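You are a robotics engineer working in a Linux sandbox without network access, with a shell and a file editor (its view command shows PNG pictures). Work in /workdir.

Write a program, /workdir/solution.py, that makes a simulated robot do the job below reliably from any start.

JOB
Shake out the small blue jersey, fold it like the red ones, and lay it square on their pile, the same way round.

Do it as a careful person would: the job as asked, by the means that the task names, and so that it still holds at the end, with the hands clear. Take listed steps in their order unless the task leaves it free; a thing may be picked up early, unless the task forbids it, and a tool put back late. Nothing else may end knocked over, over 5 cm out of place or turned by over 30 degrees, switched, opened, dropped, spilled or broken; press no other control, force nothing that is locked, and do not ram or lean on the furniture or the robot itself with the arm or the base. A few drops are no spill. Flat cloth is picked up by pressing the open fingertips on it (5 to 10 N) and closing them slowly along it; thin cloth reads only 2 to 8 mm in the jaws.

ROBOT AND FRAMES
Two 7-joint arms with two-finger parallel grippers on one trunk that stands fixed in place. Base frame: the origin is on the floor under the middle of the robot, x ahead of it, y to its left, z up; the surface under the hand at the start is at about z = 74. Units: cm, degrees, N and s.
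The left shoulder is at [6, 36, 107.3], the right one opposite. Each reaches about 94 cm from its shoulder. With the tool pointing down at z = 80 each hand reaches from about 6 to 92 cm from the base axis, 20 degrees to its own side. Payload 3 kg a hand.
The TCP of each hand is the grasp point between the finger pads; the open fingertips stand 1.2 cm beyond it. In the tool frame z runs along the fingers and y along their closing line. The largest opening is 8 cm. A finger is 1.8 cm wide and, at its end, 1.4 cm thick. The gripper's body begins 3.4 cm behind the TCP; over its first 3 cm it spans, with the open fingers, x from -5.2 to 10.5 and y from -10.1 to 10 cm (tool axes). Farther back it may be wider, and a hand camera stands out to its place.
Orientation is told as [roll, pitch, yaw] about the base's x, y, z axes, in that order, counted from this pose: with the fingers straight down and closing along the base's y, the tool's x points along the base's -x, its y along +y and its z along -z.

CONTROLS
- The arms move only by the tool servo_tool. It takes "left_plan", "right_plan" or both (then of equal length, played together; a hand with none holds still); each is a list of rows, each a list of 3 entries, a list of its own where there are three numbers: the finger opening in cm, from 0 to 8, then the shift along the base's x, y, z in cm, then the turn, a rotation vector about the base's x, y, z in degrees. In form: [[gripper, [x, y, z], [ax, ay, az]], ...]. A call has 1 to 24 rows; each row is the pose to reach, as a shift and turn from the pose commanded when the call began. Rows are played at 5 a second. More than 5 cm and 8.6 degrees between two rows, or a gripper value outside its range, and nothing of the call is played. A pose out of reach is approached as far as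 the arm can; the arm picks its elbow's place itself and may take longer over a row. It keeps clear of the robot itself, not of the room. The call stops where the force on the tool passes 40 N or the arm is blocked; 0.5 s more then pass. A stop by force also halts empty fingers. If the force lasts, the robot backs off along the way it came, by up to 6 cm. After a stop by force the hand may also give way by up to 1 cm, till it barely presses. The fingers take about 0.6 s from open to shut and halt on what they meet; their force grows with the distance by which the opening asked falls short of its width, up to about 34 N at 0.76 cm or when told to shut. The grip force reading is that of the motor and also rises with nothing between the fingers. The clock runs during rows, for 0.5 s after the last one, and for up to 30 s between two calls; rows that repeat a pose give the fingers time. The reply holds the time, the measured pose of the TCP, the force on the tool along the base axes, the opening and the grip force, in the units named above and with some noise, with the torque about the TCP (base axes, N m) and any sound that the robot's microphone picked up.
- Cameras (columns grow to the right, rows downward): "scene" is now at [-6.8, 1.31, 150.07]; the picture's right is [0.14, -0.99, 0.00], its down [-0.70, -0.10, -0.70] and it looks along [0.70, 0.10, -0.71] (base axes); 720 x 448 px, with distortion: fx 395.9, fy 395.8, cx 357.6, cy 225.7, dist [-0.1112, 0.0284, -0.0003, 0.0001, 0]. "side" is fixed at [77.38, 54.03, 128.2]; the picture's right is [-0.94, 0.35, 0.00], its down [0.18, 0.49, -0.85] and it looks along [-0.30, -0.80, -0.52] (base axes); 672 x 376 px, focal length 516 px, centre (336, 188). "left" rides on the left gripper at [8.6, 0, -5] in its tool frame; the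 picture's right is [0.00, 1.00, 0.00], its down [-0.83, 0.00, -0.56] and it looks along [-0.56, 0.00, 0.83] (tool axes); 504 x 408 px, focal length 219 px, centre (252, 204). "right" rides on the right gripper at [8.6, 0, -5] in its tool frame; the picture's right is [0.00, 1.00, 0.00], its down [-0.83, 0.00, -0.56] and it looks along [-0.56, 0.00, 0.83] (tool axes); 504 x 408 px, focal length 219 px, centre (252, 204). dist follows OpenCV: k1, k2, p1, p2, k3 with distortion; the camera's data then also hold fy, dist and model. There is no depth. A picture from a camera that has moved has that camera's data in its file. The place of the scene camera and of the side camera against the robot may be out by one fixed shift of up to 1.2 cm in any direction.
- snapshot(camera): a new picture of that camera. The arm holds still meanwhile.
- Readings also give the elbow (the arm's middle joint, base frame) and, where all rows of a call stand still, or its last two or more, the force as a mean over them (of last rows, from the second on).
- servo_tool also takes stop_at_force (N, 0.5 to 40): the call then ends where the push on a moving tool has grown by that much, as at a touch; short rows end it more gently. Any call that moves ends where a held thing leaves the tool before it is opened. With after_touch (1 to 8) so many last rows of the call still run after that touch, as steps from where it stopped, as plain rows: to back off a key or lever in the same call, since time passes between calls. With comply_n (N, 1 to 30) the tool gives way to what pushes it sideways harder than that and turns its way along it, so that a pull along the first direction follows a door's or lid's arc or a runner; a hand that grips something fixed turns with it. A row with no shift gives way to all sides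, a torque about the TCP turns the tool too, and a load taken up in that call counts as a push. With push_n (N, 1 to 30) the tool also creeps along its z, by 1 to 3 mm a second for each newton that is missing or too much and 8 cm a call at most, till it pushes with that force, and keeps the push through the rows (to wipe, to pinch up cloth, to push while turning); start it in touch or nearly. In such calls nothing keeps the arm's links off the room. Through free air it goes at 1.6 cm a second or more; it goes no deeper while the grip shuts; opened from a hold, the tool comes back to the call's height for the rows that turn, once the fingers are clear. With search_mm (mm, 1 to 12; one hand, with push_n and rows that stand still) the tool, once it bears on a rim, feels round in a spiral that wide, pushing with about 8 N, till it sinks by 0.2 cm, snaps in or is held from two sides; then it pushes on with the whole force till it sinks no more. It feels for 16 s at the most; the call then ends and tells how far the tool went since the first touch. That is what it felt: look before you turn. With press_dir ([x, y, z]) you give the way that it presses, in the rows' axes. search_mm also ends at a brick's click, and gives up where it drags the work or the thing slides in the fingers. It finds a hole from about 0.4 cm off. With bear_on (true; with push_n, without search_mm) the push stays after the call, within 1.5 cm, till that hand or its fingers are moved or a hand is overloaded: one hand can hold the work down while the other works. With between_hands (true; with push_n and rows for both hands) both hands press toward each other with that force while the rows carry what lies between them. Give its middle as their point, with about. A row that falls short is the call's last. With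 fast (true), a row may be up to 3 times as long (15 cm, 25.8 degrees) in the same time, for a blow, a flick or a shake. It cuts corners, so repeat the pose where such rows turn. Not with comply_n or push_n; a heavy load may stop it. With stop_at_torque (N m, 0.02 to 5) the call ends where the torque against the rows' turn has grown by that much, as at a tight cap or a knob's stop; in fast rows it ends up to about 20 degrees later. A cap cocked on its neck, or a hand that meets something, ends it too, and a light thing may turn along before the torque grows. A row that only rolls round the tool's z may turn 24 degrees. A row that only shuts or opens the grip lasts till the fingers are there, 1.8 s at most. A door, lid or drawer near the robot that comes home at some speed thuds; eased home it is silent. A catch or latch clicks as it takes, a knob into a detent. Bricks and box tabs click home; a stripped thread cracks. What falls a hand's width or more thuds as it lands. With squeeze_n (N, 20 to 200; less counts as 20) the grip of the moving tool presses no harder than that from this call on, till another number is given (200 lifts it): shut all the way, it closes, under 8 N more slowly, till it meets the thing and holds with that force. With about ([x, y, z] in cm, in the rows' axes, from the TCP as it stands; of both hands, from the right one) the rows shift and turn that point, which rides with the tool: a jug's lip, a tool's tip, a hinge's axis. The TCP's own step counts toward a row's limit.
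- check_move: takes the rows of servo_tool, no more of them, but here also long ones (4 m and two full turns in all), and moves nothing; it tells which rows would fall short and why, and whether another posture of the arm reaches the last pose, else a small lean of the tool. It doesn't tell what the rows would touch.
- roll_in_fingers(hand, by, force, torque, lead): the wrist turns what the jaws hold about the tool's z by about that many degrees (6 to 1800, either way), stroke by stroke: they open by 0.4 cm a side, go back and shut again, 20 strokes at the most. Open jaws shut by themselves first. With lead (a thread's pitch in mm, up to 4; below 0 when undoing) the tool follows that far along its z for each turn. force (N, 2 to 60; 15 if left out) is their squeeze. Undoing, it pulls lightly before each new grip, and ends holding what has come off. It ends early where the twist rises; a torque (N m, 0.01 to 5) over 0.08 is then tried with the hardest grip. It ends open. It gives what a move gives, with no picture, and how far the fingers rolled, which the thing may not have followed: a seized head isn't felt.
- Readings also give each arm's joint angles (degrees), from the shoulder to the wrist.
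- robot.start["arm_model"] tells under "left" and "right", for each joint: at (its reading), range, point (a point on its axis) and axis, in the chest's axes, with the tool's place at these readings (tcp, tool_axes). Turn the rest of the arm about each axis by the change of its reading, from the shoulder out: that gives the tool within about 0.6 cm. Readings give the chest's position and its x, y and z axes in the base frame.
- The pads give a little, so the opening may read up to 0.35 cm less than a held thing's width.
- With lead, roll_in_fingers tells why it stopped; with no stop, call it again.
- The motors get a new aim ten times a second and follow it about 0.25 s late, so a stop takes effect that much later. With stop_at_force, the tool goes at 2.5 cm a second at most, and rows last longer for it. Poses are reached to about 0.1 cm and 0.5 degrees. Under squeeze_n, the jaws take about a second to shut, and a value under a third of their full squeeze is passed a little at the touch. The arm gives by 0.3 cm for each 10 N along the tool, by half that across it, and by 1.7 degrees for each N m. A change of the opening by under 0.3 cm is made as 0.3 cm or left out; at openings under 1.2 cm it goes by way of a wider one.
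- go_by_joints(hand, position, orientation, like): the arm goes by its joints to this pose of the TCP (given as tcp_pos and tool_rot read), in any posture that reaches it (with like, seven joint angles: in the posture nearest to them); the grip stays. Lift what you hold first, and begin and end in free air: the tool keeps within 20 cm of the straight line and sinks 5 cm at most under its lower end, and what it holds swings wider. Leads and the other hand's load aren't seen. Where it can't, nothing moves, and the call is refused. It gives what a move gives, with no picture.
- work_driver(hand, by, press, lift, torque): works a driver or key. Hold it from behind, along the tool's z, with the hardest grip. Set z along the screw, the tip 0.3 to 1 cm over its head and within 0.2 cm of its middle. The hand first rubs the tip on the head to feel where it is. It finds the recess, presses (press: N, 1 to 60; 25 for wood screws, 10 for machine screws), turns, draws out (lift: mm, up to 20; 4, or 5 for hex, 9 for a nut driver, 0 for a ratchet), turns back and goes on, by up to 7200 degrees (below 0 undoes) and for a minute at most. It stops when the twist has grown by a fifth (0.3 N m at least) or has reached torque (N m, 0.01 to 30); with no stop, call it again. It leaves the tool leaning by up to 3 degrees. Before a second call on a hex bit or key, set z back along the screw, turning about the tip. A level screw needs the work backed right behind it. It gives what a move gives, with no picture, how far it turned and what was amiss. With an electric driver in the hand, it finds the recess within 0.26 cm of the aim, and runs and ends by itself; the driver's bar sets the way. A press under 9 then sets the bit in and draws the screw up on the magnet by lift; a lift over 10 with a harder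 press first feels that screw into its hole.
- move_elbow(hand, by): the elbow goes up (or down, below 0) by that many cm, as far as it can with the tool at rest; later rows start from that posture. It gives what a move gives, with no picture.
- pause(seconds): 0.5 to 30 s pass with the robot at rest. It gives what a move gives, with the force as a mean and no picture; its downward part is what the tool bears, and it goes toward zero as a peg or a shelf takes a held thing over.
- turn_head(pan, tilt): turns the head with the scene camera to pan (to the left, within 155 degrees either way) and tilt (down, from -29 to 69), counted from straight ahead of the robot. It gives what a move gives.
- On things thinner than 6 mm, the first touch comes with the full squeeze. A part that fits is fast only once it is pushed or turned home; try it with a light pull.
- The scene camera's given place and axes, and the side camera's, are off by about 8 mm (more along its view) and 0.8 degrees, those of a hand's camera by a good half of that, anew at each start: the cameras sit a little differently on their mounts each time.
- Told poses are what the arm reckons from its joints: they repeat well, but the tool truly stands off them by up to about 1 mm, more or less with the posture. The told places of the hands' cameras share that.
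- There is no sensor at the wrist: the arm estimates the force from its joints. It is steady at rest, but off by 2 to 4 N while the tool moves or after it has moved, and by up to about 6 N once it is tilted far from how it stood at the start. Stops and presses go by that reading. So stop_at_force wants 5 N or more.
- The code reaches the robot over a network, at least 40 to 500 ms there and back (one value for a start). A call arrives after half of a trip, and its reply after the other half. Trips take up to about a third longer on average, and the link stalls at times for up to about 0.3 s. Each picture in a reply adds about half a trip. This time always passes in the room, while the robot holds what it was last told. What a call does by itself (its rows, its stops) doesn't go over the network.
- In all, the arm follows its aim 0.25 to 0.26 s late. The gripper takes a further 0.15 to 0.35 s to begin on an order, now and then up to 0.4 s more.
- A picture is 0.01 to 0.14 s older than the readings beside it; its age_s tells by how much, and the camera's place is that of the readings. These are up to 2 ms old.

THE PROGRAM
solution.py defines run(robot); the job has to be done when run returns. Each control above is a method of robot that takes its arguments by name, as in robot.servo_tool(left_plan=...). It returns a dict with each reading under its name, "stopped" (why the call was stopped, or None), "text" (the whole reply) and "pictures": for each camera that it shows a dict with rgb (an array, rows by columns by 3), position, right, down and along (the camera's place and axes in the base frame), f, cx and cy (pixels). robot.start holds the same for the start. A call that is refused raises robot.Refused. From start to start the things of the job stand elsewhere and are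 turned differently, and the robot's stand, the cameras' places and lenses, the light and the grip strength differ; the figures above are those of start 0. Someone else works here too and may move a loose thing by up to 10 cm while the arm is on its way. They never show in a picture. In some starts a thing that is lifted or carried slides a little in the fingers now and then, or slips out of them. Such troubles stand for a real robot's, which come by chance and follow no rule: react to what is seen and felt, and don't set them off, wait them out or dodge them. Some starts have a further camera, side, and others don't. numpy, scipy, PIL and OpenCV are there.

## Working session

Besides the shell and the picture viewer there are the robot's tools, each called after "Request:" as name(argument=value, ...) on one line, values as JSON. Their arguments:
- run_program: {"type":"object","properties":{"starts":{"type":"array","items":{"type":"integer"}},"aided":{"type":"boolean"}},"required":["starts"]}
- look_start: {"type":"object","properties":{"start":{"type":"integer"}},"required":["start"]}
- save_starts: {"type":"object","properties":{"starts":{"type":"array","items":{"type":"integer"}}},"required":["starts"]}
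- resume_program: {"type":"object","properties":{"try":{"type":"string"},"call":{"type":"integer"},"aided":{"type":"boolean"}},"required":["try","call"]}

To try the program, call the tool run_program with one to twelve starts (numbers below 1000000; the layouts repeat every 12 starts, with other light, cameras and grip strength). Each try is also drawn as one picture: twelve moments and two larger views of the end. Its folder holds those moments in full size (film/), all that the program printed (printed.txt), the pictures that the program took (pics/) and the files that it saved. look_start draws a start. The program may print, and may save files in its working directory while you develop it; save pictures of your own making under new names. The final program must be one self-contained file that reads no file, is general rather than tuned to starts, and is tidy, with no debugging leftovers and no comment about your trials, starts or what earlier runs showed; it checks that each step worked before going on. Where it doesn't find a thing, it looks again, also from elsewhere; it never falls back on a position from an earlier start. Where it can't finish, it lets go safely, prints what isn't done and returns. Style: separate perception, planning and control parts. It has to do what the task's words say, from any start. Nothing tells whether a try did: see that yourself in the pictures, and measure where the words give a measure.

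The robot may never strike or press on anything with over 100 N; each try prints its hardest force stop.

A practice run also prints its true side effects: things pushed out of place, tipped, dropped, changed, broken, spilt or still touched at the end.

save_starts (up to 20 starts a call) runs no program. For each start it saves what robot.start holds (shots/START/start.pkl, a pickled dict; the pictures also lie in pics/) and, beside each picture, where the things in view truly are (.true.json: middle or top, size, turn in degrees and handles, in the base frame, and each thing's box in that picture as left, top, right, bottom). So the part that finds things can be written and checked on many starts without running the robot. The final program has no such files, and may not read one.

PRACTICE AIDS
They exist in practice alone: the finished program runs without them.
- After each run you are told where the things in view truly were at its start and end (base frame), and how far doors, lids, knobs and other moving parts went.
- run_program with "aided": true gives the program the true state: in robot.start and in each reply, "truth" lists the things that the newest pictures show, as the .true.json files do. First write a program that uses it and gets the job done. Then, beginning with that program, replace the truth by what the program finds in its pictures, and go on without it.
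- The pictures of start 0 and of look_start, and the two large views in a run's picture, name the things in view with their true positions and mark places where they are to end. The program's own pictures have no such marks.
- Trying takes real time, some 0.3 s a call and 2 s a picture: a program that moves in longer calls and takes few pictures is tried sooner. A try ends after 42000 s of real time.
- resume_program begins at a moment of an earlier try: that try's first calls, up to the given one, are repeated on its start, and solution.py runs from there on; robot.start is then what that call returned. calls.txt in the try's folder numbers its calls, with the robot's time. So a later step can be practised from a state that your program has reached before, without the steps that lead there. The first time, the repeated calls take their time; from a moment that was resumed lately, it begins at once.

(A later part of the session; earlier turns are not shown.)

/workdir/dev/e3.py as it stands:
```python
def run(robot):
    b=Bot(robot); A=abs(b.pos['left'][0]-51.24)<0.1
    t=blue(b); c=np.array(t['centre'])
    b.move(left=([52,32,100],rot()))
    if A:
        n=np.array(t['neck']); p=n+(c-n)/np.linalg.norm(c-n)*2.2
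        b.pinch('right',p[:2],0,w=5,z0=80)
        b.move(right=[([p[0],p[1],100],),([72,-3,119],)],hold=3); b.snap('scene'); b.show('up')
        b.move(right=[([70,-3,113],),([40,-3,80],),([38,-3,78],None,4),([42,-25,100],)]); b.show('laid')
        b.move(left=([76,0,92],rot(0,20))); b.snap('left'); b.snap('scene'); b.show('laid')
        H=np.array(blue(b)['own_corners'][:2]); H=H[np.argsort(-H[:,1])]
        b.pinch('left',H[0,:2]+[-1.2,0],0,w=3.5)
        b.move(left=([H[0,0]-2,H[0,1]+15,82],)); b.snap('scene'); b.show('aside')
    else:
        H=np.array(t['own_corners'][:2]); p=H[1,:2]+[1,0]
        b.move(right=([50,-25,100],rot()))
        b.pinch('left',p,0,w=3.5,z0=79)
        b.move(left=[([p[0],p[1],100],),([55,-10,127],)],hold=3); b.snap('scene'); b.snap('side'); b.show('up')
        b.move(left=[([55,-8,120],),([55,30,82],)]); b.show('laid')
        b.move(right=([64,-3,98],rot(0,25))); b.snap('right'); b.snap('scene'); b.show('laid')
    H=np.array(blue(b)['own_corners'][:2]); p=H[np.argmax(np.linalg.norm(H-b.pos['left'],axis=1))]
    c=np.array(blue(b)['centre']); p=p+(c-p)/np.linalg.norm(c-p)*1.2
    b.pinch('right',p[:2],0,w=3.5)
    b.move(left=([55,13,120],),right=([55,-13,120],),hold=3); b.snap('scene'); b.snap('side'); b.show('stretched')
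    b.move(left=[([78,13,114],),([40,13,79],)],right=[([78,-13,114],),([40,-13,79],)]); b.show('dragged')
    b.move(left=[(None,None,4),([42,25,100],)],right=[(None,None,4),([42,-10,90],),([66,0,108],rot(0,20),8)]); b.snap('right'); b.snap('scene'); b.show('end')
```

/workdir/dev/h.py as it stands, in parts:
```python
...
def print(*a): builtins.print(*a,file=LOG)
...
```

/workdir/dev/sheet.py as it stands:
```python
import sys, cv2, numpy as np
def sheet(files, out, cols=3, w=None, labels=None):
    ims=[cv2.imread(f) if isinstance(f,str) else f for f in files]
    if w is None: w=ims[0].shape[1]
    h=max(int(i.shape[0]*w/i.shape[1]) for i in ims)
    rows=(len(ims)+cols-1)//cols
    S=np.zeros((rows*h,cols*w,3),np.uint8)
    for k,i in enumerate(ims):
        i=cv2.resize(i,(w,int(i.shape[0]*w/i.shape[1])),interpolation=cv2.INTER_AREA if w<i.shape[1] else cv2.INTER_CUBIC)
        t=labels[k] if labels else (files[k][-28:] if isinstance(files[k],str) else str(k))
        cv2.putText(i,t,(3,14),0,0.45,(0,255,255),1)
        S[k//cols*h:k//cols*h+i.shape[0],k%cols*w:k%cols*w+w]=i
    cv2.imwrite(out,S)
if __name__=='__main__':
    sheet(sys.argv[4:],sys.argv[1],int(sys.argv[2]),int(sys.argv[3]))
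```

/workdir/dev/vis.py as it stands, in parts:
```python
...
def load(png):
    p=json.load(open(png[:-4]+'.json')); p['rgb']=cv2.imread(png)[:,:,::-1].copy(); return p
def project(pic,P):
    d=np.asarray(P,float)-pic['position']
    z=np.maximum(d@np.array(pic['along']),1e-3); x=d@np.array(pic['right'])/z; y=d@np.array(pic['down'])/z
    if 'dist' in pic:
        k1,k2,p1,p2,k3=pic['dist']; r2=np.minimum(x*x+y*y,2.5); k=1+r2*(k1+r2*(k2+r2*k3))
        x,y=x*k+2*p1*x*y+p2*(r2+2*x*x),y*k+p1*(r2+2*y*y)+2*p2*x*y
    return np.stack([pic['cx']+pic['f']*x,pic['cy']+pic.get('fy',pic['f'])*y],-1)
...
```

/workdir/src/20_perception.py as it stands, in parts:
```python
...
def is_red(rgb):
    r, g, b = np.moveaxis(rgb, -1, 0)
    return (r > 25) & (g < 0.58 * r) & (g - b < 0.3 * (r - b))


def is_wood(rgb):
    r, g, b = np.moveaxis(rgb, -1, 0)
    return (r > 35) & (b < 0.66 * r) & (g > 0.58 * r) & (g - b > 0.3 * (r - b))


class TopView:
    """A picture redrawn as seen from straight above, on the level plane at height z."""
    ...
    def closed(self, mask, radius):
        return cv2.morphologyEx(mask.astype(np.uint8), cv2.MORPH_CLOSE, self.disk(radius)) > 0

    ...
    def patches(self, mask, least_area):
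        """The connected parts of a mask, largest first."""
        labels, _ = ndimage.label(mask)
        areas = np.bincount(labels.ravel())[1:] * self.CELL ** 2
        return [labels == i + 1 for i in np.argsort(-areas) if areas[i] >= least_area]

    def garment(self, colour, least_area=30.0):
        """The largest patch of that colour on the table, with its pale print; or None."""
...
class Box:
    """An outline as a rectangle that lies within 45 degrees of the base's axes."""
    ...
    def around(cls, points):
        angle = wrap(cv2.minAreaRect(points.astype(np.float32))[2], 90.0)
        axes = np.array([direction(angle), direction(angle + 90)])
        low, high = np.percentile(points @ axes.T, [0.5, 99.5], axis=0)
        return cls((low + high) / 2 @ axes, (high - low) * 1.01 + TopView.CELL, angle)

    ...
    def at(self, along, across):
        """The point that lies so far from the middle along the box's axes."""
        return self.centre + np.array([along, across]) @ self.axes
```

```bash
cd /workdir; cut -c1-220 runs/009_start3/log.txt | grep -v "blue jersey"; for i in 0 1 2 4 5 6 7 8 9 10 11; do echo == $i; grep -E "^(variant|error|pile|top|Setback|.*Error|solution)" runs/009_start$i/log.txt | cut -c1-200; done
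```

```text
  #1 t=2.1 r=5 n=6 L [ 55.  40. 112.] [  0.  -0. -90.] F[ 4.8  0.6 -0.3] w8.0 g0.1 R [ 55.  -28.  111.9] [ 0.  0. 90.] F[-0.6 -1.  -0.4] w8.0 g0.0 
  #2 turn_head {'pan': 0, 'tilt': 45}
  #3 snap scene
        red jersey {'centre': [67.5, -40.6, 77.8], 'yaw': -89.0, 'tilt': 0, 'foot_top_z': [76.6, 79.1]}
        red jersey {'centre': [67.0, -41.0, 75.3], 'yaw': -91.0, 'tilt': 0, 'foot_top_z': [73.9, 76.7]}
coarse [67.5 -3.2] [ 66.4 -41. ]
  #4 t=6.3 r=15 n=6 R [ 45.6  -3.2 111.4] [   0.   20. -180.] F[-0.6 -1.9 -0.1] w8.0 g0.1 
  #5 snap right
  #6 t=8.3 r=20 n=4 R [61.2 -3.2 92.2] [  0.  20. 180.] F[-1.  -0.7 -0.3] w8.0 g0.1 
  #7 snap right
        red jersey {'centre': [67.5, -40.6, 77.8], 'yaw': -89.0, 'tilt': 0, 'foot_top_z': [76.6, 79.1]}
        red jersey {'centre': [67.0, -41.0, 75.3], 'yaw': -91.0, 'tilt': 0, 'foot_top_z': [73.9, 76.7]}
  #8 t=11.2 r=27 n=7 R [ 60.  -41.  102.4] [   0.   20. -180.] F[-1.7 -0.1  0.1] w8.0 g0.0 
  #9 snap right
        red jersey {'centre': [67.5, -40.6, 77.8], 'yaw': -89.0, 'tilt': 0, 'foot_top_z': [76.6, 79.1]}
        red jersey {'centre': [67.0, -41.0, 75.3], 'yaw': -91.0, 'tilt': 0, 'foot_top_z': [73.9, 76.7]}
pile Box(centre=array([ 68.9, -40.6]), size=array([13.4, 16.4]), yaw=0.0)
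  #10 t=13.7 r=33 n=6 R [ 68.9 -40.6  86. ] [-0. -0. 90.] F[-0.4 -0.7 -0.1] w8.0 g0.0 
  #11 t=17.3 r=40 n=24 R [ 68.9 -40.6  80.3] [-0. -0. 90.] F[ 0.5 -0.7  1.9] w8.0 g0.0 stopped in row 14 (right hand): the force on the tool changed by as much as was asked; the commanded pose now lies on the row's line,
top 79.08
variant 25 2 goal [ 62.5 -27. ]
  #12 t=18.5 r=44 n=2 R [ 68.9 -40.6  88. ] [-0. -0. 90.] F[ 0.2  0.  -0.8] w8.0 g0.0 
  #13 t=21.5 r=49 n=11 R [ 72.4 -51.3  92. ] [  0.   8. -90.] F[-0.5 -0.2 -0.3] w8.0 g0.0 
  #14 t=23.1 r=52 n=4 R [ 72.3 -51.4  78.5] [  0.   8. -90.] F[-0.4 -0.5  1.1] w8.0 g0.0 
  #15 t=24.5 r=56 n=3 R [ 72.3 -49.9  76.5] [  0.   8. -90.] F[-0.3 -0.9  0. ] w8.0 g0.0 
  #16 t=26.9 r=65 n=8 R [ 66.1 -36.2  76.6] [  0.   8. -90.] F[ 0.2 -2.4 -0.4] w8.0 g0.0 
  #17 snap right
        red jersey {'centre': [64.2, -25.9, 75.3], 'yaw': -88.0, 'tilt': 0, 'foot_top_z': [73.9, 76.7]}
        red jersey {'centre': [65.0, -25.8, 77.8], 'yaw': -85.0, 'tilt': 0, 'foot_top_z': [76.6, 79.1]}
  #18 snap scene
        red jersey {'centre': [64.2, -25.9, 75.3], 'yaw': -88.0, 'tilt': 0, 'foot_top_z': [73.9, 76.7]}
        red jersey {'centre': [65.0, -25.8, 77.8], 'yaw': -85.0, 'tilt': 0, 'foot_top_z': [76.6, 79.1]}
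  #19 t=29.6 r=72 n=5 R [ 66.  -39.4  91.8] [ -0.   8. -90.] F[-0.5 -1.2 -0.4] w8.0 g0.1 
  #20 t=33.6 r=78 n=16 R [ 56.2 -27.  102.5] [   0.   20. -180.] F[ 0.2 -1.4  0.3] w8.0 g0.1 
  #21 snap right
        red jersey {'centre': [65.0, -25.8, 77.8], 'yaw': -85.0, 'tilt': 0, 'foot_top_z': [76.6, 79.1]}
        red jersey {'centre': [64.2, -25.9, 75.3], 'yaw': -88.0, 'tilt': 0, 'foot_top_z': [73.9, 76.7]}
pile Box(centre=array([ 64.5, -25.9]), size=array([16.8, 16.4]), yaw=3.5762791633605957)
error [2.  1.1]
  #22 t=36.1 r=84 n=6 R [ 61.7 -14.9  92. ] [ 0. 38. 94.] F[ 0.8 -1.1 -0.2] w8.0 g0.1 
  #23 t=37.7 r=91 n=4 R [ 61.8 -14.9  78.2] [ 0. 38. 94.] F[ 1.2 -0.4  1. ] w8.0 g0.0 
  #24 t=39.5 r=123 n=4 R [ 61.8 -16.4  76.2] [ 0. 38. 94.] F[-0.2  2.4 -0.2] w8.0 g0.0 
  #25 t=41.7 r=156 n=8 R [ 64.8 -26.6  76.2] [ 0. 38. 93.] F[ 0.2 -0.1  0.6] w8.0 g0.1 stopped in row 7 (right hand): the force on the tool passed its limit at 40 N (the readings are from after the stop); the commanded p
Traceback (most recent call last):
  File "solution.py", line 298, in run
    try: go(robot,a,k)
         ~~^^^^^^^^^^^
  File "solution.py", line 332, in go
    push(p,home-p.centre,38,74.7,step)
    ~~~~^^^^^^^^^^^^^^^^^^^^^^^^^^^^^^
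  File "solution.py", line 320, in push
    a.move({'right':[to(c+d,lean=lean)]},step=step); a.snapshot('right'); a.snapshot('scene')
    ~~~~~~^^^^^^^^^^^^^^^^^^^^^^^^^^^^^^^^^^^^^^^^^
  File "solution.py", line 223, in move
    return self.play(rows + rows[-1:] * hold, **options)
           ~~~~~~~~~^^^^^^^^^^^^^^^^^^^^^^^^^^^^^^^^^^^^
  File "solution.py", line 240, in play
    raise Setback(self.reading["stopped"])
<run_path>.Setback: stopped in row 7 (right hand): the force on the tool passed its limit at 40 N (the readings are from after the stop); the commanded pose is now the measured one

== 0
pile Box(centre=array([ 69.8, -40.6]), size=array([13.6, 17. ]), yaw=-0.7440643310546875)
top 78.96
variant 25 2 goal [ 61.5 -22.9]
pile Box(centre=array([ 66.5, -22. ]), size=array([13.3, 16.9]), yaw=2.2311830520629883)
error [4.9 0.9]
pile Box(centre=array([ 67.9, -40.9]), size=array([13.7, 17. ]), yaw=0.0)
error [-1.9 -0.3]
== 1
pile Box(centre=array([ 64.2, -35.8]), size=array([13.1, 17. ]), yaw=0.0)
top 79.09
variant 35 2 goal [ 48.6 -13.6]
pile Box(centre=array([ 54.8, -13.1]), size=array([13.1, 16.8]), yaw=4.513977527618408)
error [6.1 0.6]
pile Box(centre=array([ 58.6, -36.8]), size=array([13.8, 16.8]), yaw=4.763628959655762)
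error [-5.6 -1. ]
== 2
pile Box(centre=array([ 69.1, -51. ]), size=array([12.9, 16.4]), yaw=0.0)
top 79.05
variant 45 2 goal [ 48.6 -30.5]
pile Box(centre=array([ 52.9, -27.7]), size=array([16.4, 17.4]), yaw=-31.390274047851562)
error [4.3 2.7]
pile Box(centre=array([ 54.9, -38.5]), size=array([16.2, 14.3]), yaw=31.328685760498047)
error [-14.2  12.5]
== 4
pile Box(centre=array([ 74.3, -40.8]), size=array([13.3, 16.6]), yaw=0.0)
top 79.1
variant 35 2 goal [ 65.6 -28.4]
pile Box(centre=array([ 70.4, -27.5]), size=array([13.1, 16.6]), yaw=2.2906038761138916)
error [4.8 0.9]
pile Box(centre=array([ 72.3, -41.4]), size=array([13.3, 16.6]), yaw=2.726271152496338)
error [-2.  -0.6]
== 5
pile Box(centre=array([ 73.8, -51. ]), size=array([13.3, 16.6]), yaw=0.0)
top 79.09
variant 45 2 goal [ 59.6 -36.8]
pile Box(centre=array([ 66.6, -35.7]), size=array([12.8, 16.4]), yaw=-2.8624649047851562)
error [7. 1.]
pile Box(centre=array([ 68.3, -51.4]), size=array([13.6, 16.6]), yaw=-1.3322296142578125)
error [-5.5 -0.4]
== 6
pile Box(centre=array([ 69.8, -36. ]), size=array([13.5, 16.8]), yaw=0.0)
top 79.13
variant 25 3.5 goal [ 63.  -21.5]
pile Box(centre=array([ 67.8, -20.8]), size=array([13.2, 16.9]), yaw=4.513977527618408)
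error [4.8 0.7]
pile Box(centre=array([ 69.1, -36.8]), size=array([13.6, 16.9]), yaw=4.39870548248291)
error [-0.7 -0.8]
== 7
pile Box(centre=array([ 69.8, -40.2]), size=array([13.6, 17.1]), yaw=0.9877638816833496)
top 78.66
variant 35 3.5 goal [ 54.2 -18. ]
pile Box(centre=array([ 60.5, -28. ]), size=array([17.2, 23.8]), yaw=1.8476171493530273)
error [ 6.3 -9.9]
pile Box(centre=array([ 63.1, -37.6]), size=array([18.1, 17.3]), yaw=-12.699577331542969)
error [-6.7  2.6]
== 8
pile Box(centre=array([ 67.8, -50.7]), size=array([17.2, 17. ]), yaw=0.0)
top 79.17
variant 45 3.5 goal [ 48.8 -31.7]
pile Box(centre=array([ 50.3, -30.2]), size=array([17.2, 17.4]), yaw=-9.462326049804688)
error [1.5 1.5]
pile Box(centre=array([ 56.4, -48.4]), size=array([14.4, 17. ]), yaw=-43.60282897949219)
error [-11.5   2.3]
== 9
pile Box(centre=array([ 64. , -35.8]), size=array([13.3, 16.8]), yaw=0.0)
top 79.09
variant 25 3.5 goal [ 56.7 -20.1]
pile Box(centre=array([ 60.8, -19. ]), size=array([13.3, 17.2]), yaw=3.9451823234558105)
error [4.1 1.1]
pile Box(centre=array([ 63.1, -36.1]), size=array([13.5, 16.8]), yaw=4.236412525177002)
error [-0.9 -0.3]
== 10
pile Box(centre=array([ 68.8, -40.5]), size=array([13.7, 17.2]), yaw=0.0)
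top 79.08
variant 35 3.5 goal [ 55.7 -21.8]
pile Box(centre=array([ 61.4, -20.9]), size=array([13.4, 17. ]), yaw=4.455605983734131)
error [5.6 0.9]
== 11
pile Box(centre=array([ 74. , -50.6]), size=array([13.3, 16.8]), yaw=0.0)
top 78.89999999999999
variant 45 3.5 goal [ 53.6 -30.2]
pile Box(centre=array([ 62.2, -28.9]), size=array([17.3, 16.7]), yaw=-20.556060791015625)
error [8.6 1.2]
pile Box(centre=array([ 62.8, -45.9]), size=array([16.7, 14.3]), yaw=37.405330657958984)
error [-11.2   4.7]
```

```bash
cd /workdir; ls runs/009_start3/pics runs/009_start3/film; python3 dev/sheet.py view/a.png 4 440 $(ls runs/009_start3/pics/*_right.png | sed -n '2,6p') $(ls runs/009_start0/pics/*_right.png | sed -n '2,8p'); grep -E "#2[2-7]" runs/009_start10/log.txt | cut -c1-200; grep -E "#2[2-7]" runs/009_start0/log.txt | cut -c1-200;  grep -A3 -E "#(16|17)" runs/009_start7/log.txt | cut -c1-200
```

```text
runs/009_start3/film:
00_0s.png
01_4s.png
02_4s.png
03_11s.png
04_17s.png
05_23s.png
06_23s.png
07_28s.png
08_34s.png
09_39s.png
10_39s.png
11_42s.png

runs/009_start3/pics:
000_left.json
000_left.png
000_right.json
000_right.png
000_scene.json
000_scene.png
000_side.json
000_side.png
003_scene.json
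003_scene.png
005_right.json
005_right.png
007_right.json
007_right.png
010_right.json
010_right.png
020_right.json
020_right.png
021_scene.json
021_scene.png
025_right.json
025_right.png
  #22 t=38.5 r=90 n=6 R [57.7 -9.6 92. ] [ 0. 38. 94.] F[-0.2 -0.9  0. ] w8.01 g0.1 
  #23 t=40.1 r=93 n=4 R [57.8 -9.7 78.2] [ 0. 38. 94.] F[-0.3 -0.9  1.6] w8.01 g0.0 
  #24 t=41.7 r=103 n=4 R [ 57.8 -11.1  76.2] [ 0. 38. 94.] F[ 0.6 -0.4  0.6] w8.01 g0.0 
  #25 t=43.6 r=112 n=6 R [ 63.1 -24.6  76.2] [ 0. 38. 94.] F[1.2 0.  0.2] w8.01 g0.0 stopped in row 6 (right hand): the force on the tool passed its limit at 40 N (the readings are from after the stop
  #22 t=40.2 r=94 n=6 R [ 64.7 -10.7  92. ] [-0. 38. 92.] F[ 2.5  0.1 -2.5] w8.0 g0.1 
  #23 t=41.8 r=101 n=4 R [ 64.9 -10.6  78.2] [-0. 38. 92.] F[ 1.4 -0.6 -3. ] w8.0 g0.0 
  #24 t=43.5 r=126 n=4 R [ 64.8 -12.1  76.2] [-0. 38. 92.] F[ 1.3  1.7 -3.2] w8.0 g0.1 
  #25 t=46.3 r=157 n=10 R [ 68.2 -30.8  76.2] [ 0. 38. 92.] F[ 0.7  1.2 -3.3] w8.0 g0.0 
  #26 snap right
  #27 snap scene
  #16 t=24.7 r=68 n=6 R [ 56.5 -13.2  92. ] [-0. 38. 92.] F[ 0.9 -2.3 -1.4] w8.0 g0.0 
  #17 t=26.1 r=71 n=4 R [ 56.5 -13.2  78.2] [-0. 38. 92.] F[ 0.  -1.8  0.3] w8.0 g0.1 
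  #18 t=27.5 r=74 n=4 R [ 56.5 -14.8  76.2] [-0. 38. 92.] F[ 1.3 -1.9 -1.2] w8.0 g0.1 
  #19 t=29.2 r=79 n=5 R [ 65.8 -27.   76.2] [ 1. 38. 92.] F[ 0.4 -0.3  1.1] w7.99 g0.0 
  #20 snap right
```

View /workdir/view/a.png

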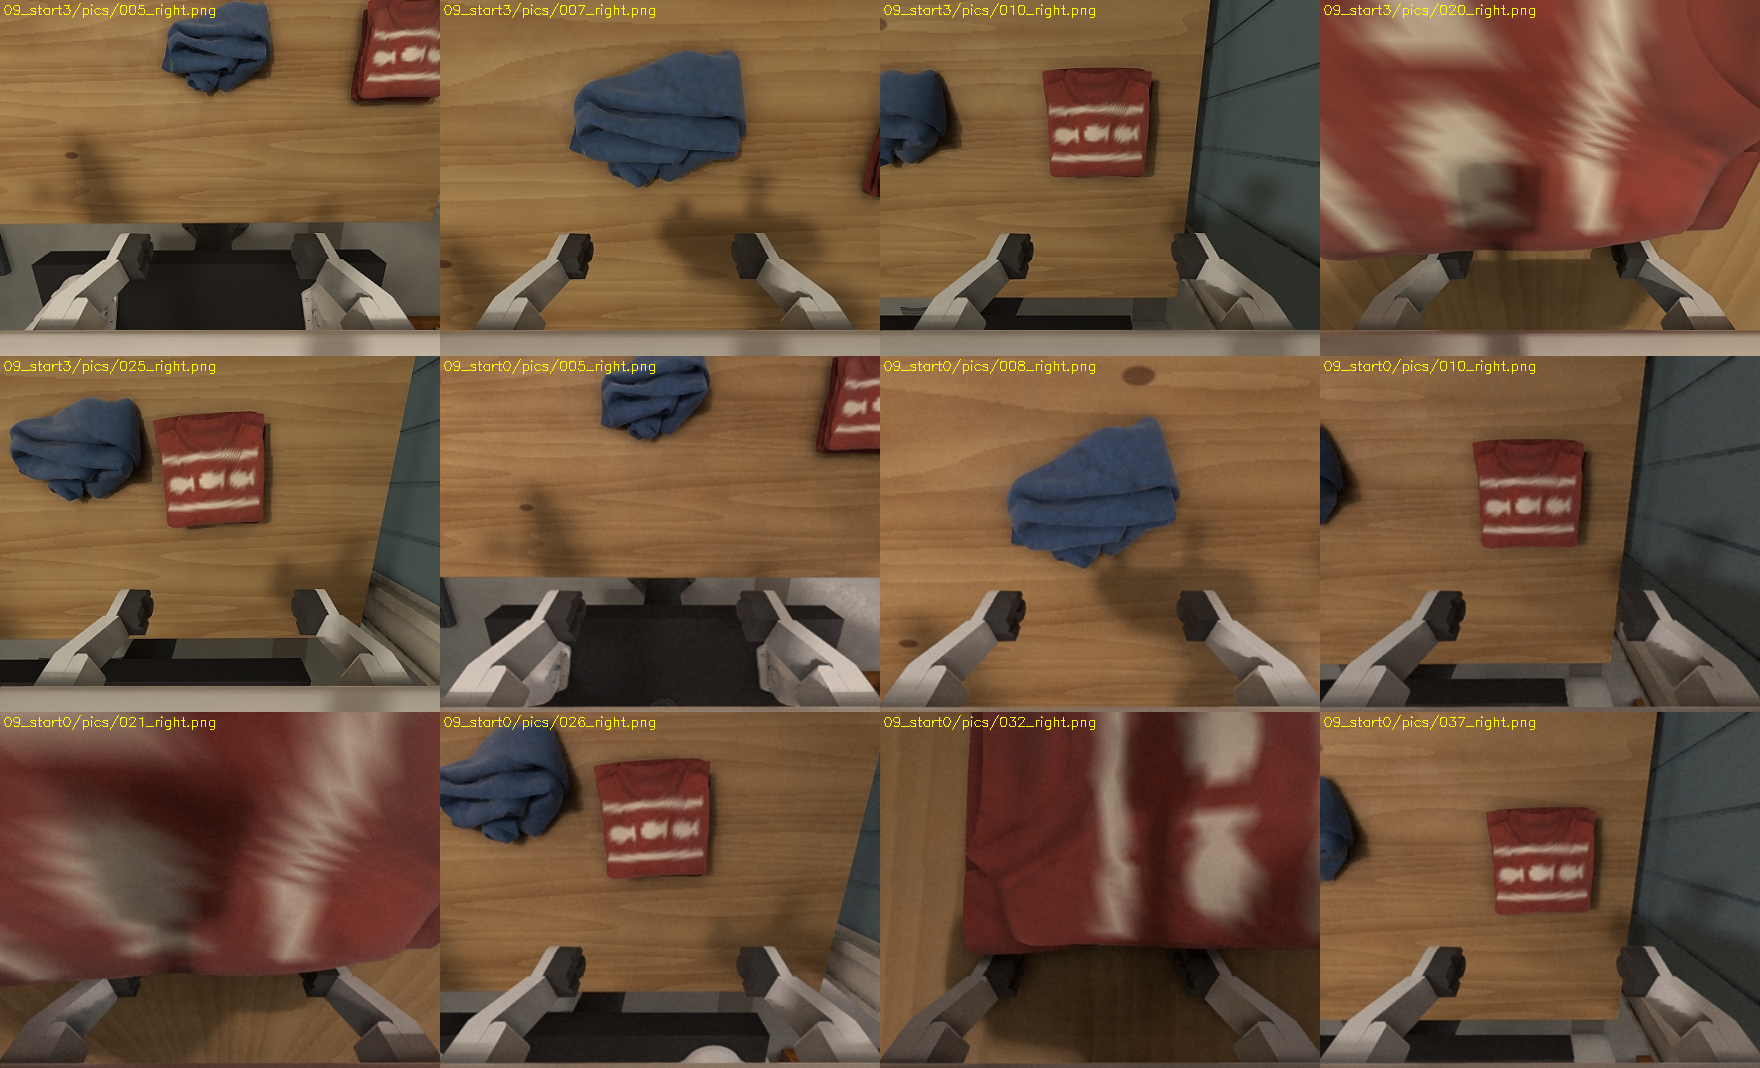

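View /workdir/runs/009_start10/film.png

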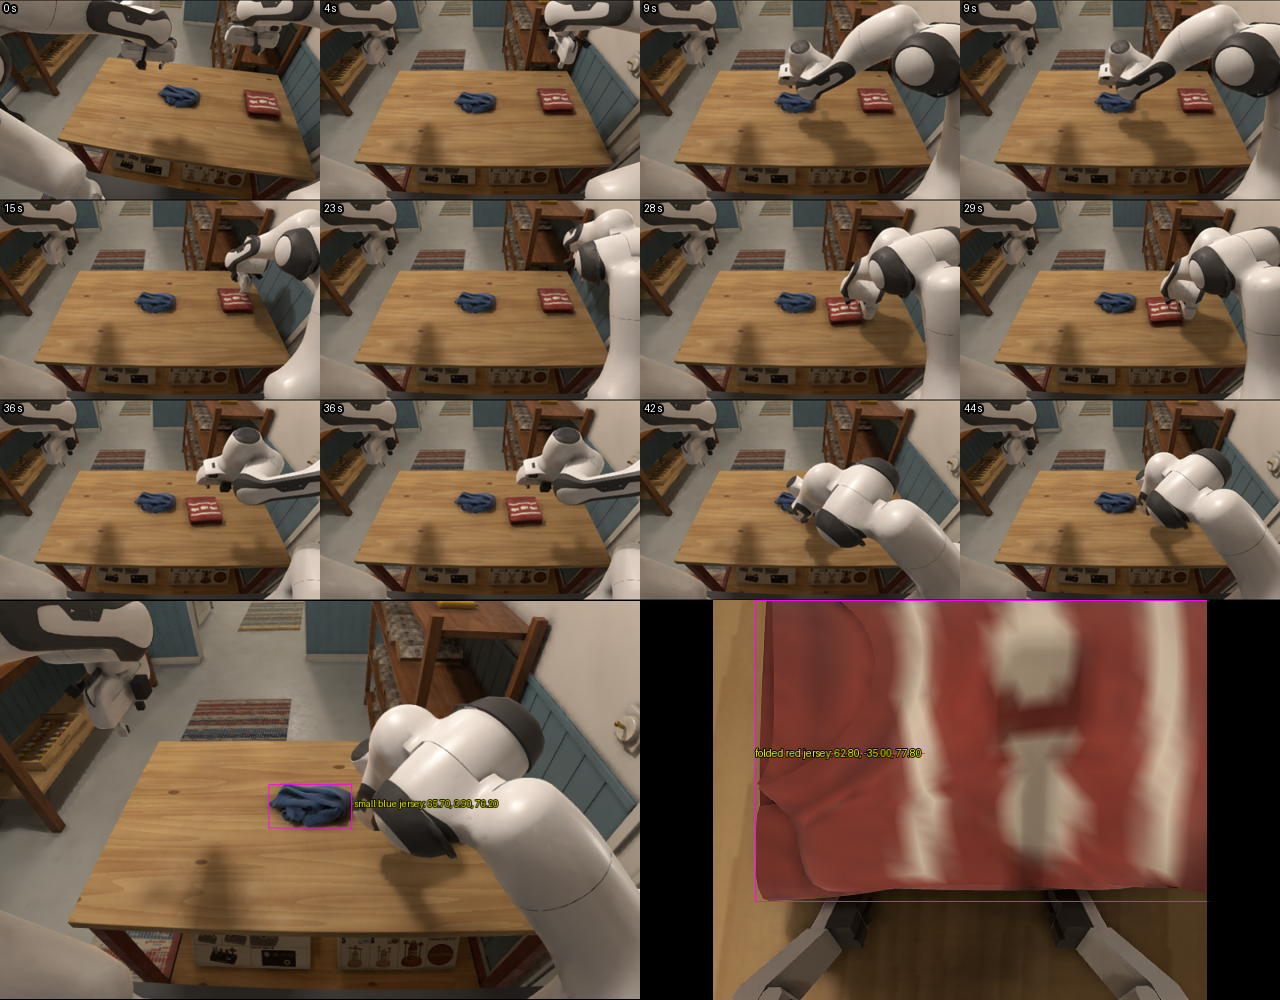

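```bash
cd /workdir; mkdir -p keep/009; for i in 0 1 2 3 4 5 6 7 8 9 10 11; do mkdir -p keep/009/$i; cp runs/009_start$i/pics/00[3-9]* runs/009_start$i/pics/01[0-2]* keep/009/$i/; done; cat > dev/u.py <<'E'
import sys,os,glob,json,importlib.util,types
import numpy as np, cv2
sys.path.insert(0,'/workdir/dev')
from vis import load
from sheet import sheet
S=types.ModuleType('S'); sys.modules['S']=S
exec(compile(''.join(open(f).read() for f in sorted(glob.glob('/workdir/src/[0-9]*.py'))),'S','exec'),S.__dict__)
np.set_printoptions(precision=1,suppress=True,linewidth=200)
def draw(v,mask=None,pts=(),lines=(),k=2,grid=5):
    im=np.clip(v.rgb*1.35,0,255).astype(np.uint8)[::-1,::-1,::-1]; im=cv2.resize(im,None,fx=k,fy=k,interpolation=cv2.INTER_CUBIC)
    x1,y1=v.xy[-1,-1]
    px=lambda p:(int(round(((y1-p[1])/v.CELL+.5)*k)),int(round(((x1-p[0])/v.CELL+.5)*k)))
    if mask is not None:
        m=cv2.resize(mask[::-1,::-1].astype(np.uint8),None,fx=k,fy=k,interpolation=cv2.INTER_NEAREST)
        cv2.drawContours(im,cv2.findContours(m,cv2.RETR_LIST,cv2.CHAIN_APPROX_NONE)[0],-1,(0,255,0),1)
    x0,y0=v.xy[0,0]
    if grid:
        for gx in range(int(np.ceil(x0/grid))*grid,int(x1)+1,grid):
            for gy in range(int(np.ceil(y0/grid))*grid,int(y1)+1,grid): cv2.circle(im,px((gx,gy)),1,(255,255,255),-1)
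            if gx%10==0: cv2.putText(im,str(gx),(0,px((gx,0))[1]+4),0,0.4,(255,255,255),1)
        for gy in range(int(np.ceil(y0/10))*10,int(y1)+1,10): cv2.putText(im,str(gy),(px((0,gy))[0]-8,im.shape[0]-3),0,0.4,(255,255,255),1)
    for i,p in enumerate(pts): cv2.circle(im,px(p),4,[(0,0,255),(0,255,255),(255,0,255),(255,255,0)][i%4],1+(i==0))
    for a,b in lines: cv2.line(im,px(a),px(b),(0,255,255),1)
    return im
def boxlines(b):
    c=[b.at(sx*b.size[0]/2,sy*b.size[1]/2) for sx,sy in((1,1),(1,-1),(-1,-1),(-1,1))]; return [(c[i],c[(i+1)%4]) for i in range(4)]
E
python3 - <<'E'
exec(open('/workdir/dev/u.py').read())
ims=[]
for i in range(12):
    fs=sorted(glob.glob(f'/workdir/keep/009/{i}/*_right.png')); t=json.load(open(f'/workdir/shots/{i}/pics/000_scene.true.json'))['things'][0]
    p=load(fs[1]); v=S.TopView(p,74.6,t['centre'][:2],(17,17)); m=v.garment(S.is_blue)
    ims.append(draw(v,m,[t['own_corners'][1],t['own_corners'][0],t['neck']]))
    if i<6:
        p=load(fs[2]); c=p['position'][:2]; v=S.TopView(p,78.5,c,(17,17)); m=v.closed(S.is_red(v.rgb),2.5); b=S.Box.around(v.xy[v.patches(m,50)[0]]); print(b)
        pale=m&~S.is_red(v.rgb); q=v.rgb[pale]; q=q[q.sum(1)>np.percentile(q.sum(1),60)]; print(np.median(q,0), np.percentile(v.rgb[S.is_wood(v.rgb)&~m],[1,99],axis=0))
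        ims.append(draw(v,m,[],boxlines(b)))
sheet(ims,'/workdir/view/a.png',6,310)
E
```

```text
Box(centre=array([ 68.1, -40.6]), size=array([17.2, 17. ]), yaw=0.0)
[193.  163.6 134. ] [[ 52.9  41.3  23.3]
 [167.9 126.4  81.1]]
Box(centre=array([ 62.3, -35.8]), size=array([17. , 16.8]), yaw=0.8425272703170776)
[195.5 166.2 136.8] [[ 57.9  43.3  25.2]
 [170.  128.9  82.5]]
Box(centre=array([ 67.2, -51. ]), size=array([16.6, 16.4]), yaw=0.0)
[193.7 163.4 133.7] [[ 51.3  38.8  21.2]
 [164.8 124.2  79.4]]
Box(centre=array([ 67.2, -40.6]), size=array([16.8, 16.4]), yaw=0.0)
[188.7 161.2 134.8] [[ 55.3  41.8  23.3]
 [159.2 122.8  78.5]]
Box(centre=array([ 72.6, -40.8]), size=array([16.8, 16.6]), yaw=0.0)
[183.5 155.  126.8] [[ 54.1  39.4  22.4]
 [169.  129.2  81.6]]
Box(centre=array([ 72.1, -51. ]), size=array([16.8, 16.5]), yaw=0.7848272919654846)
[187.1 157.3 129.3] [[ 56.4  41.7  22.8]
 [163.7 124.4  78.6]]
```

View /workdir/view/a.png

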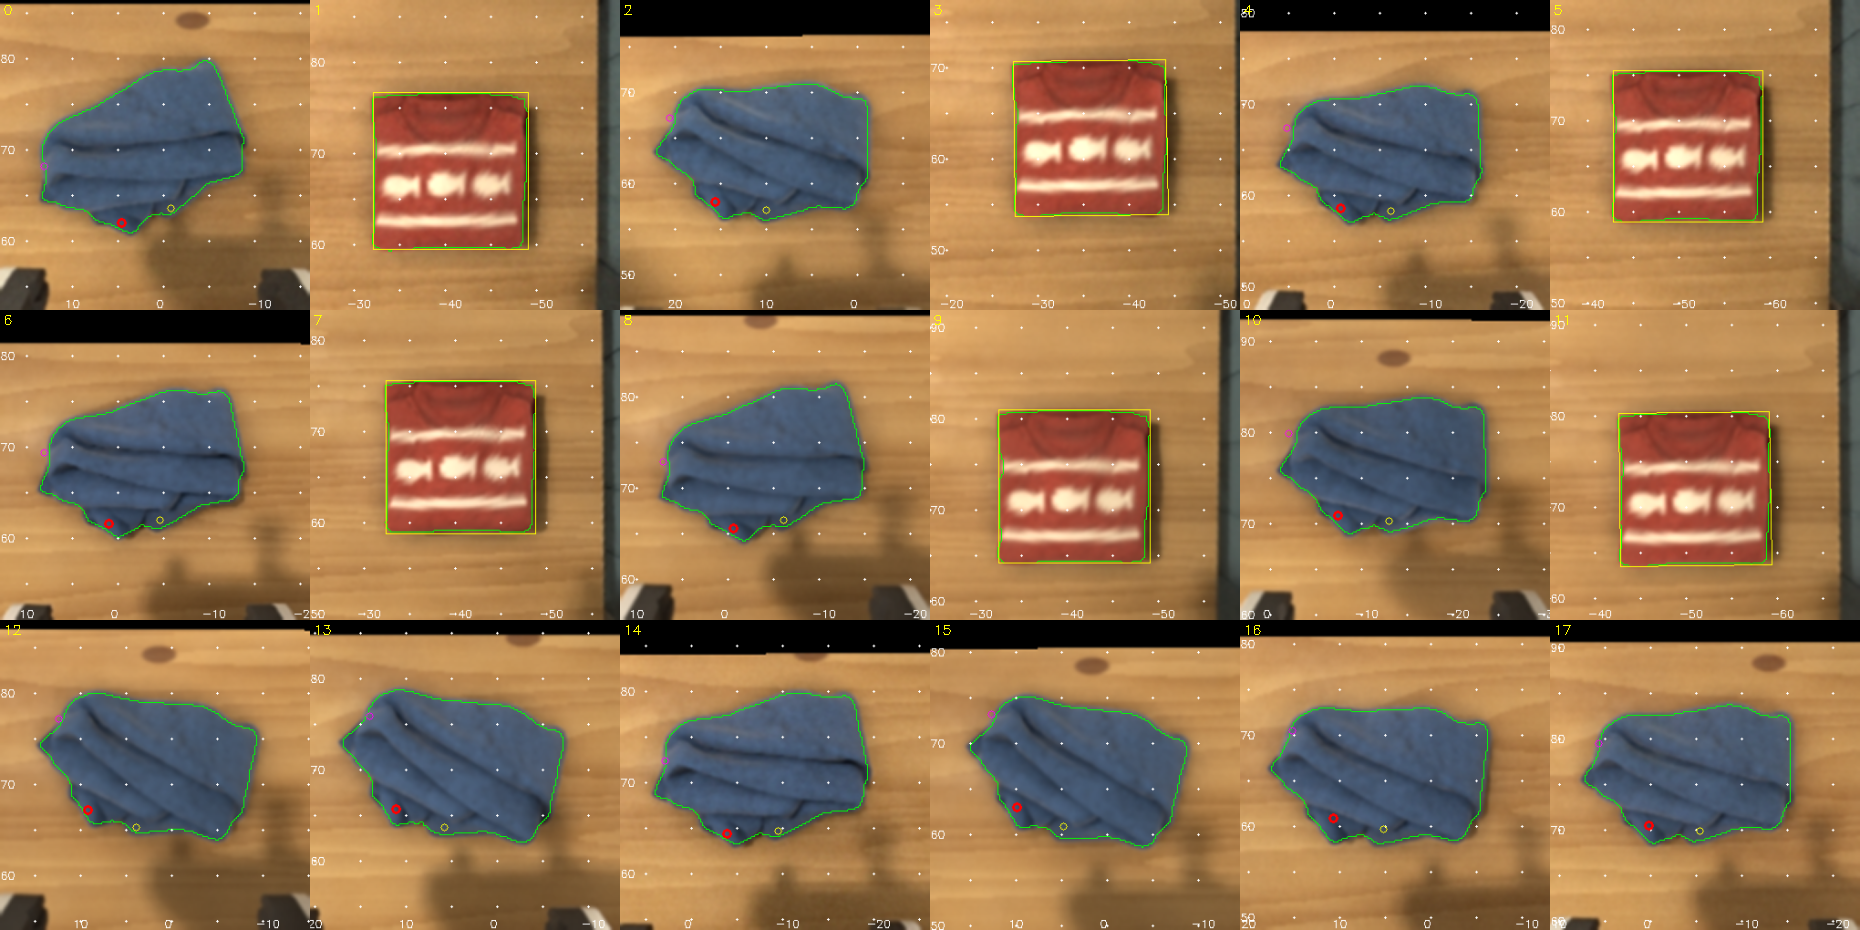

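```bash
cd /workdir; python3 - <<'E'
exec(open('/workdir/dev/u.py').read())
ims=[]
for f in ['runs/009_start0/pics/005_right.png','runs/009_start0/pics/008_right.png','runs/009_start0/pics/010_right.png','runs/009_start0/pics/000_right.png','runs/009_start0/pics/003_scene.png','runs/009_start0/pics/000_side.png']:
    p=load(f); print(p['position'],p['f'],p['cx'],p['cy'],p['rgb'].shape,p.get('dist'))
    v=S.TopView(p,74,(62,-25),(38,45)); ims.append(draw(v,k=2))
sheet(ims,'/workdir/view/a.png',3,640)
E
```

```text
[52.01, 1.02, 118.99] 218.9 252.0 204.0 (408, 504, 3) None
[72.06, 1.2, 100.06] 218.9 252.0 204.0 (408, 504, 3) None
[69.86, -42.11, 110.0] 218.9 252.0 204.0 (408, 504, 3) None
[54.71, -26.03, 104.79] 218.9 252.0 204.0 (408, 504, 3) None
[-6.69, 0.0, 150.11] 395.9 357.6 225.7 (448, 720, 3) [-0.1112, 0.0284, -0.0003, 0.0001, 0]
[77.38, 54.03, 128.2] 516.5 336.0 188.0 (376, 672, 3) None
```

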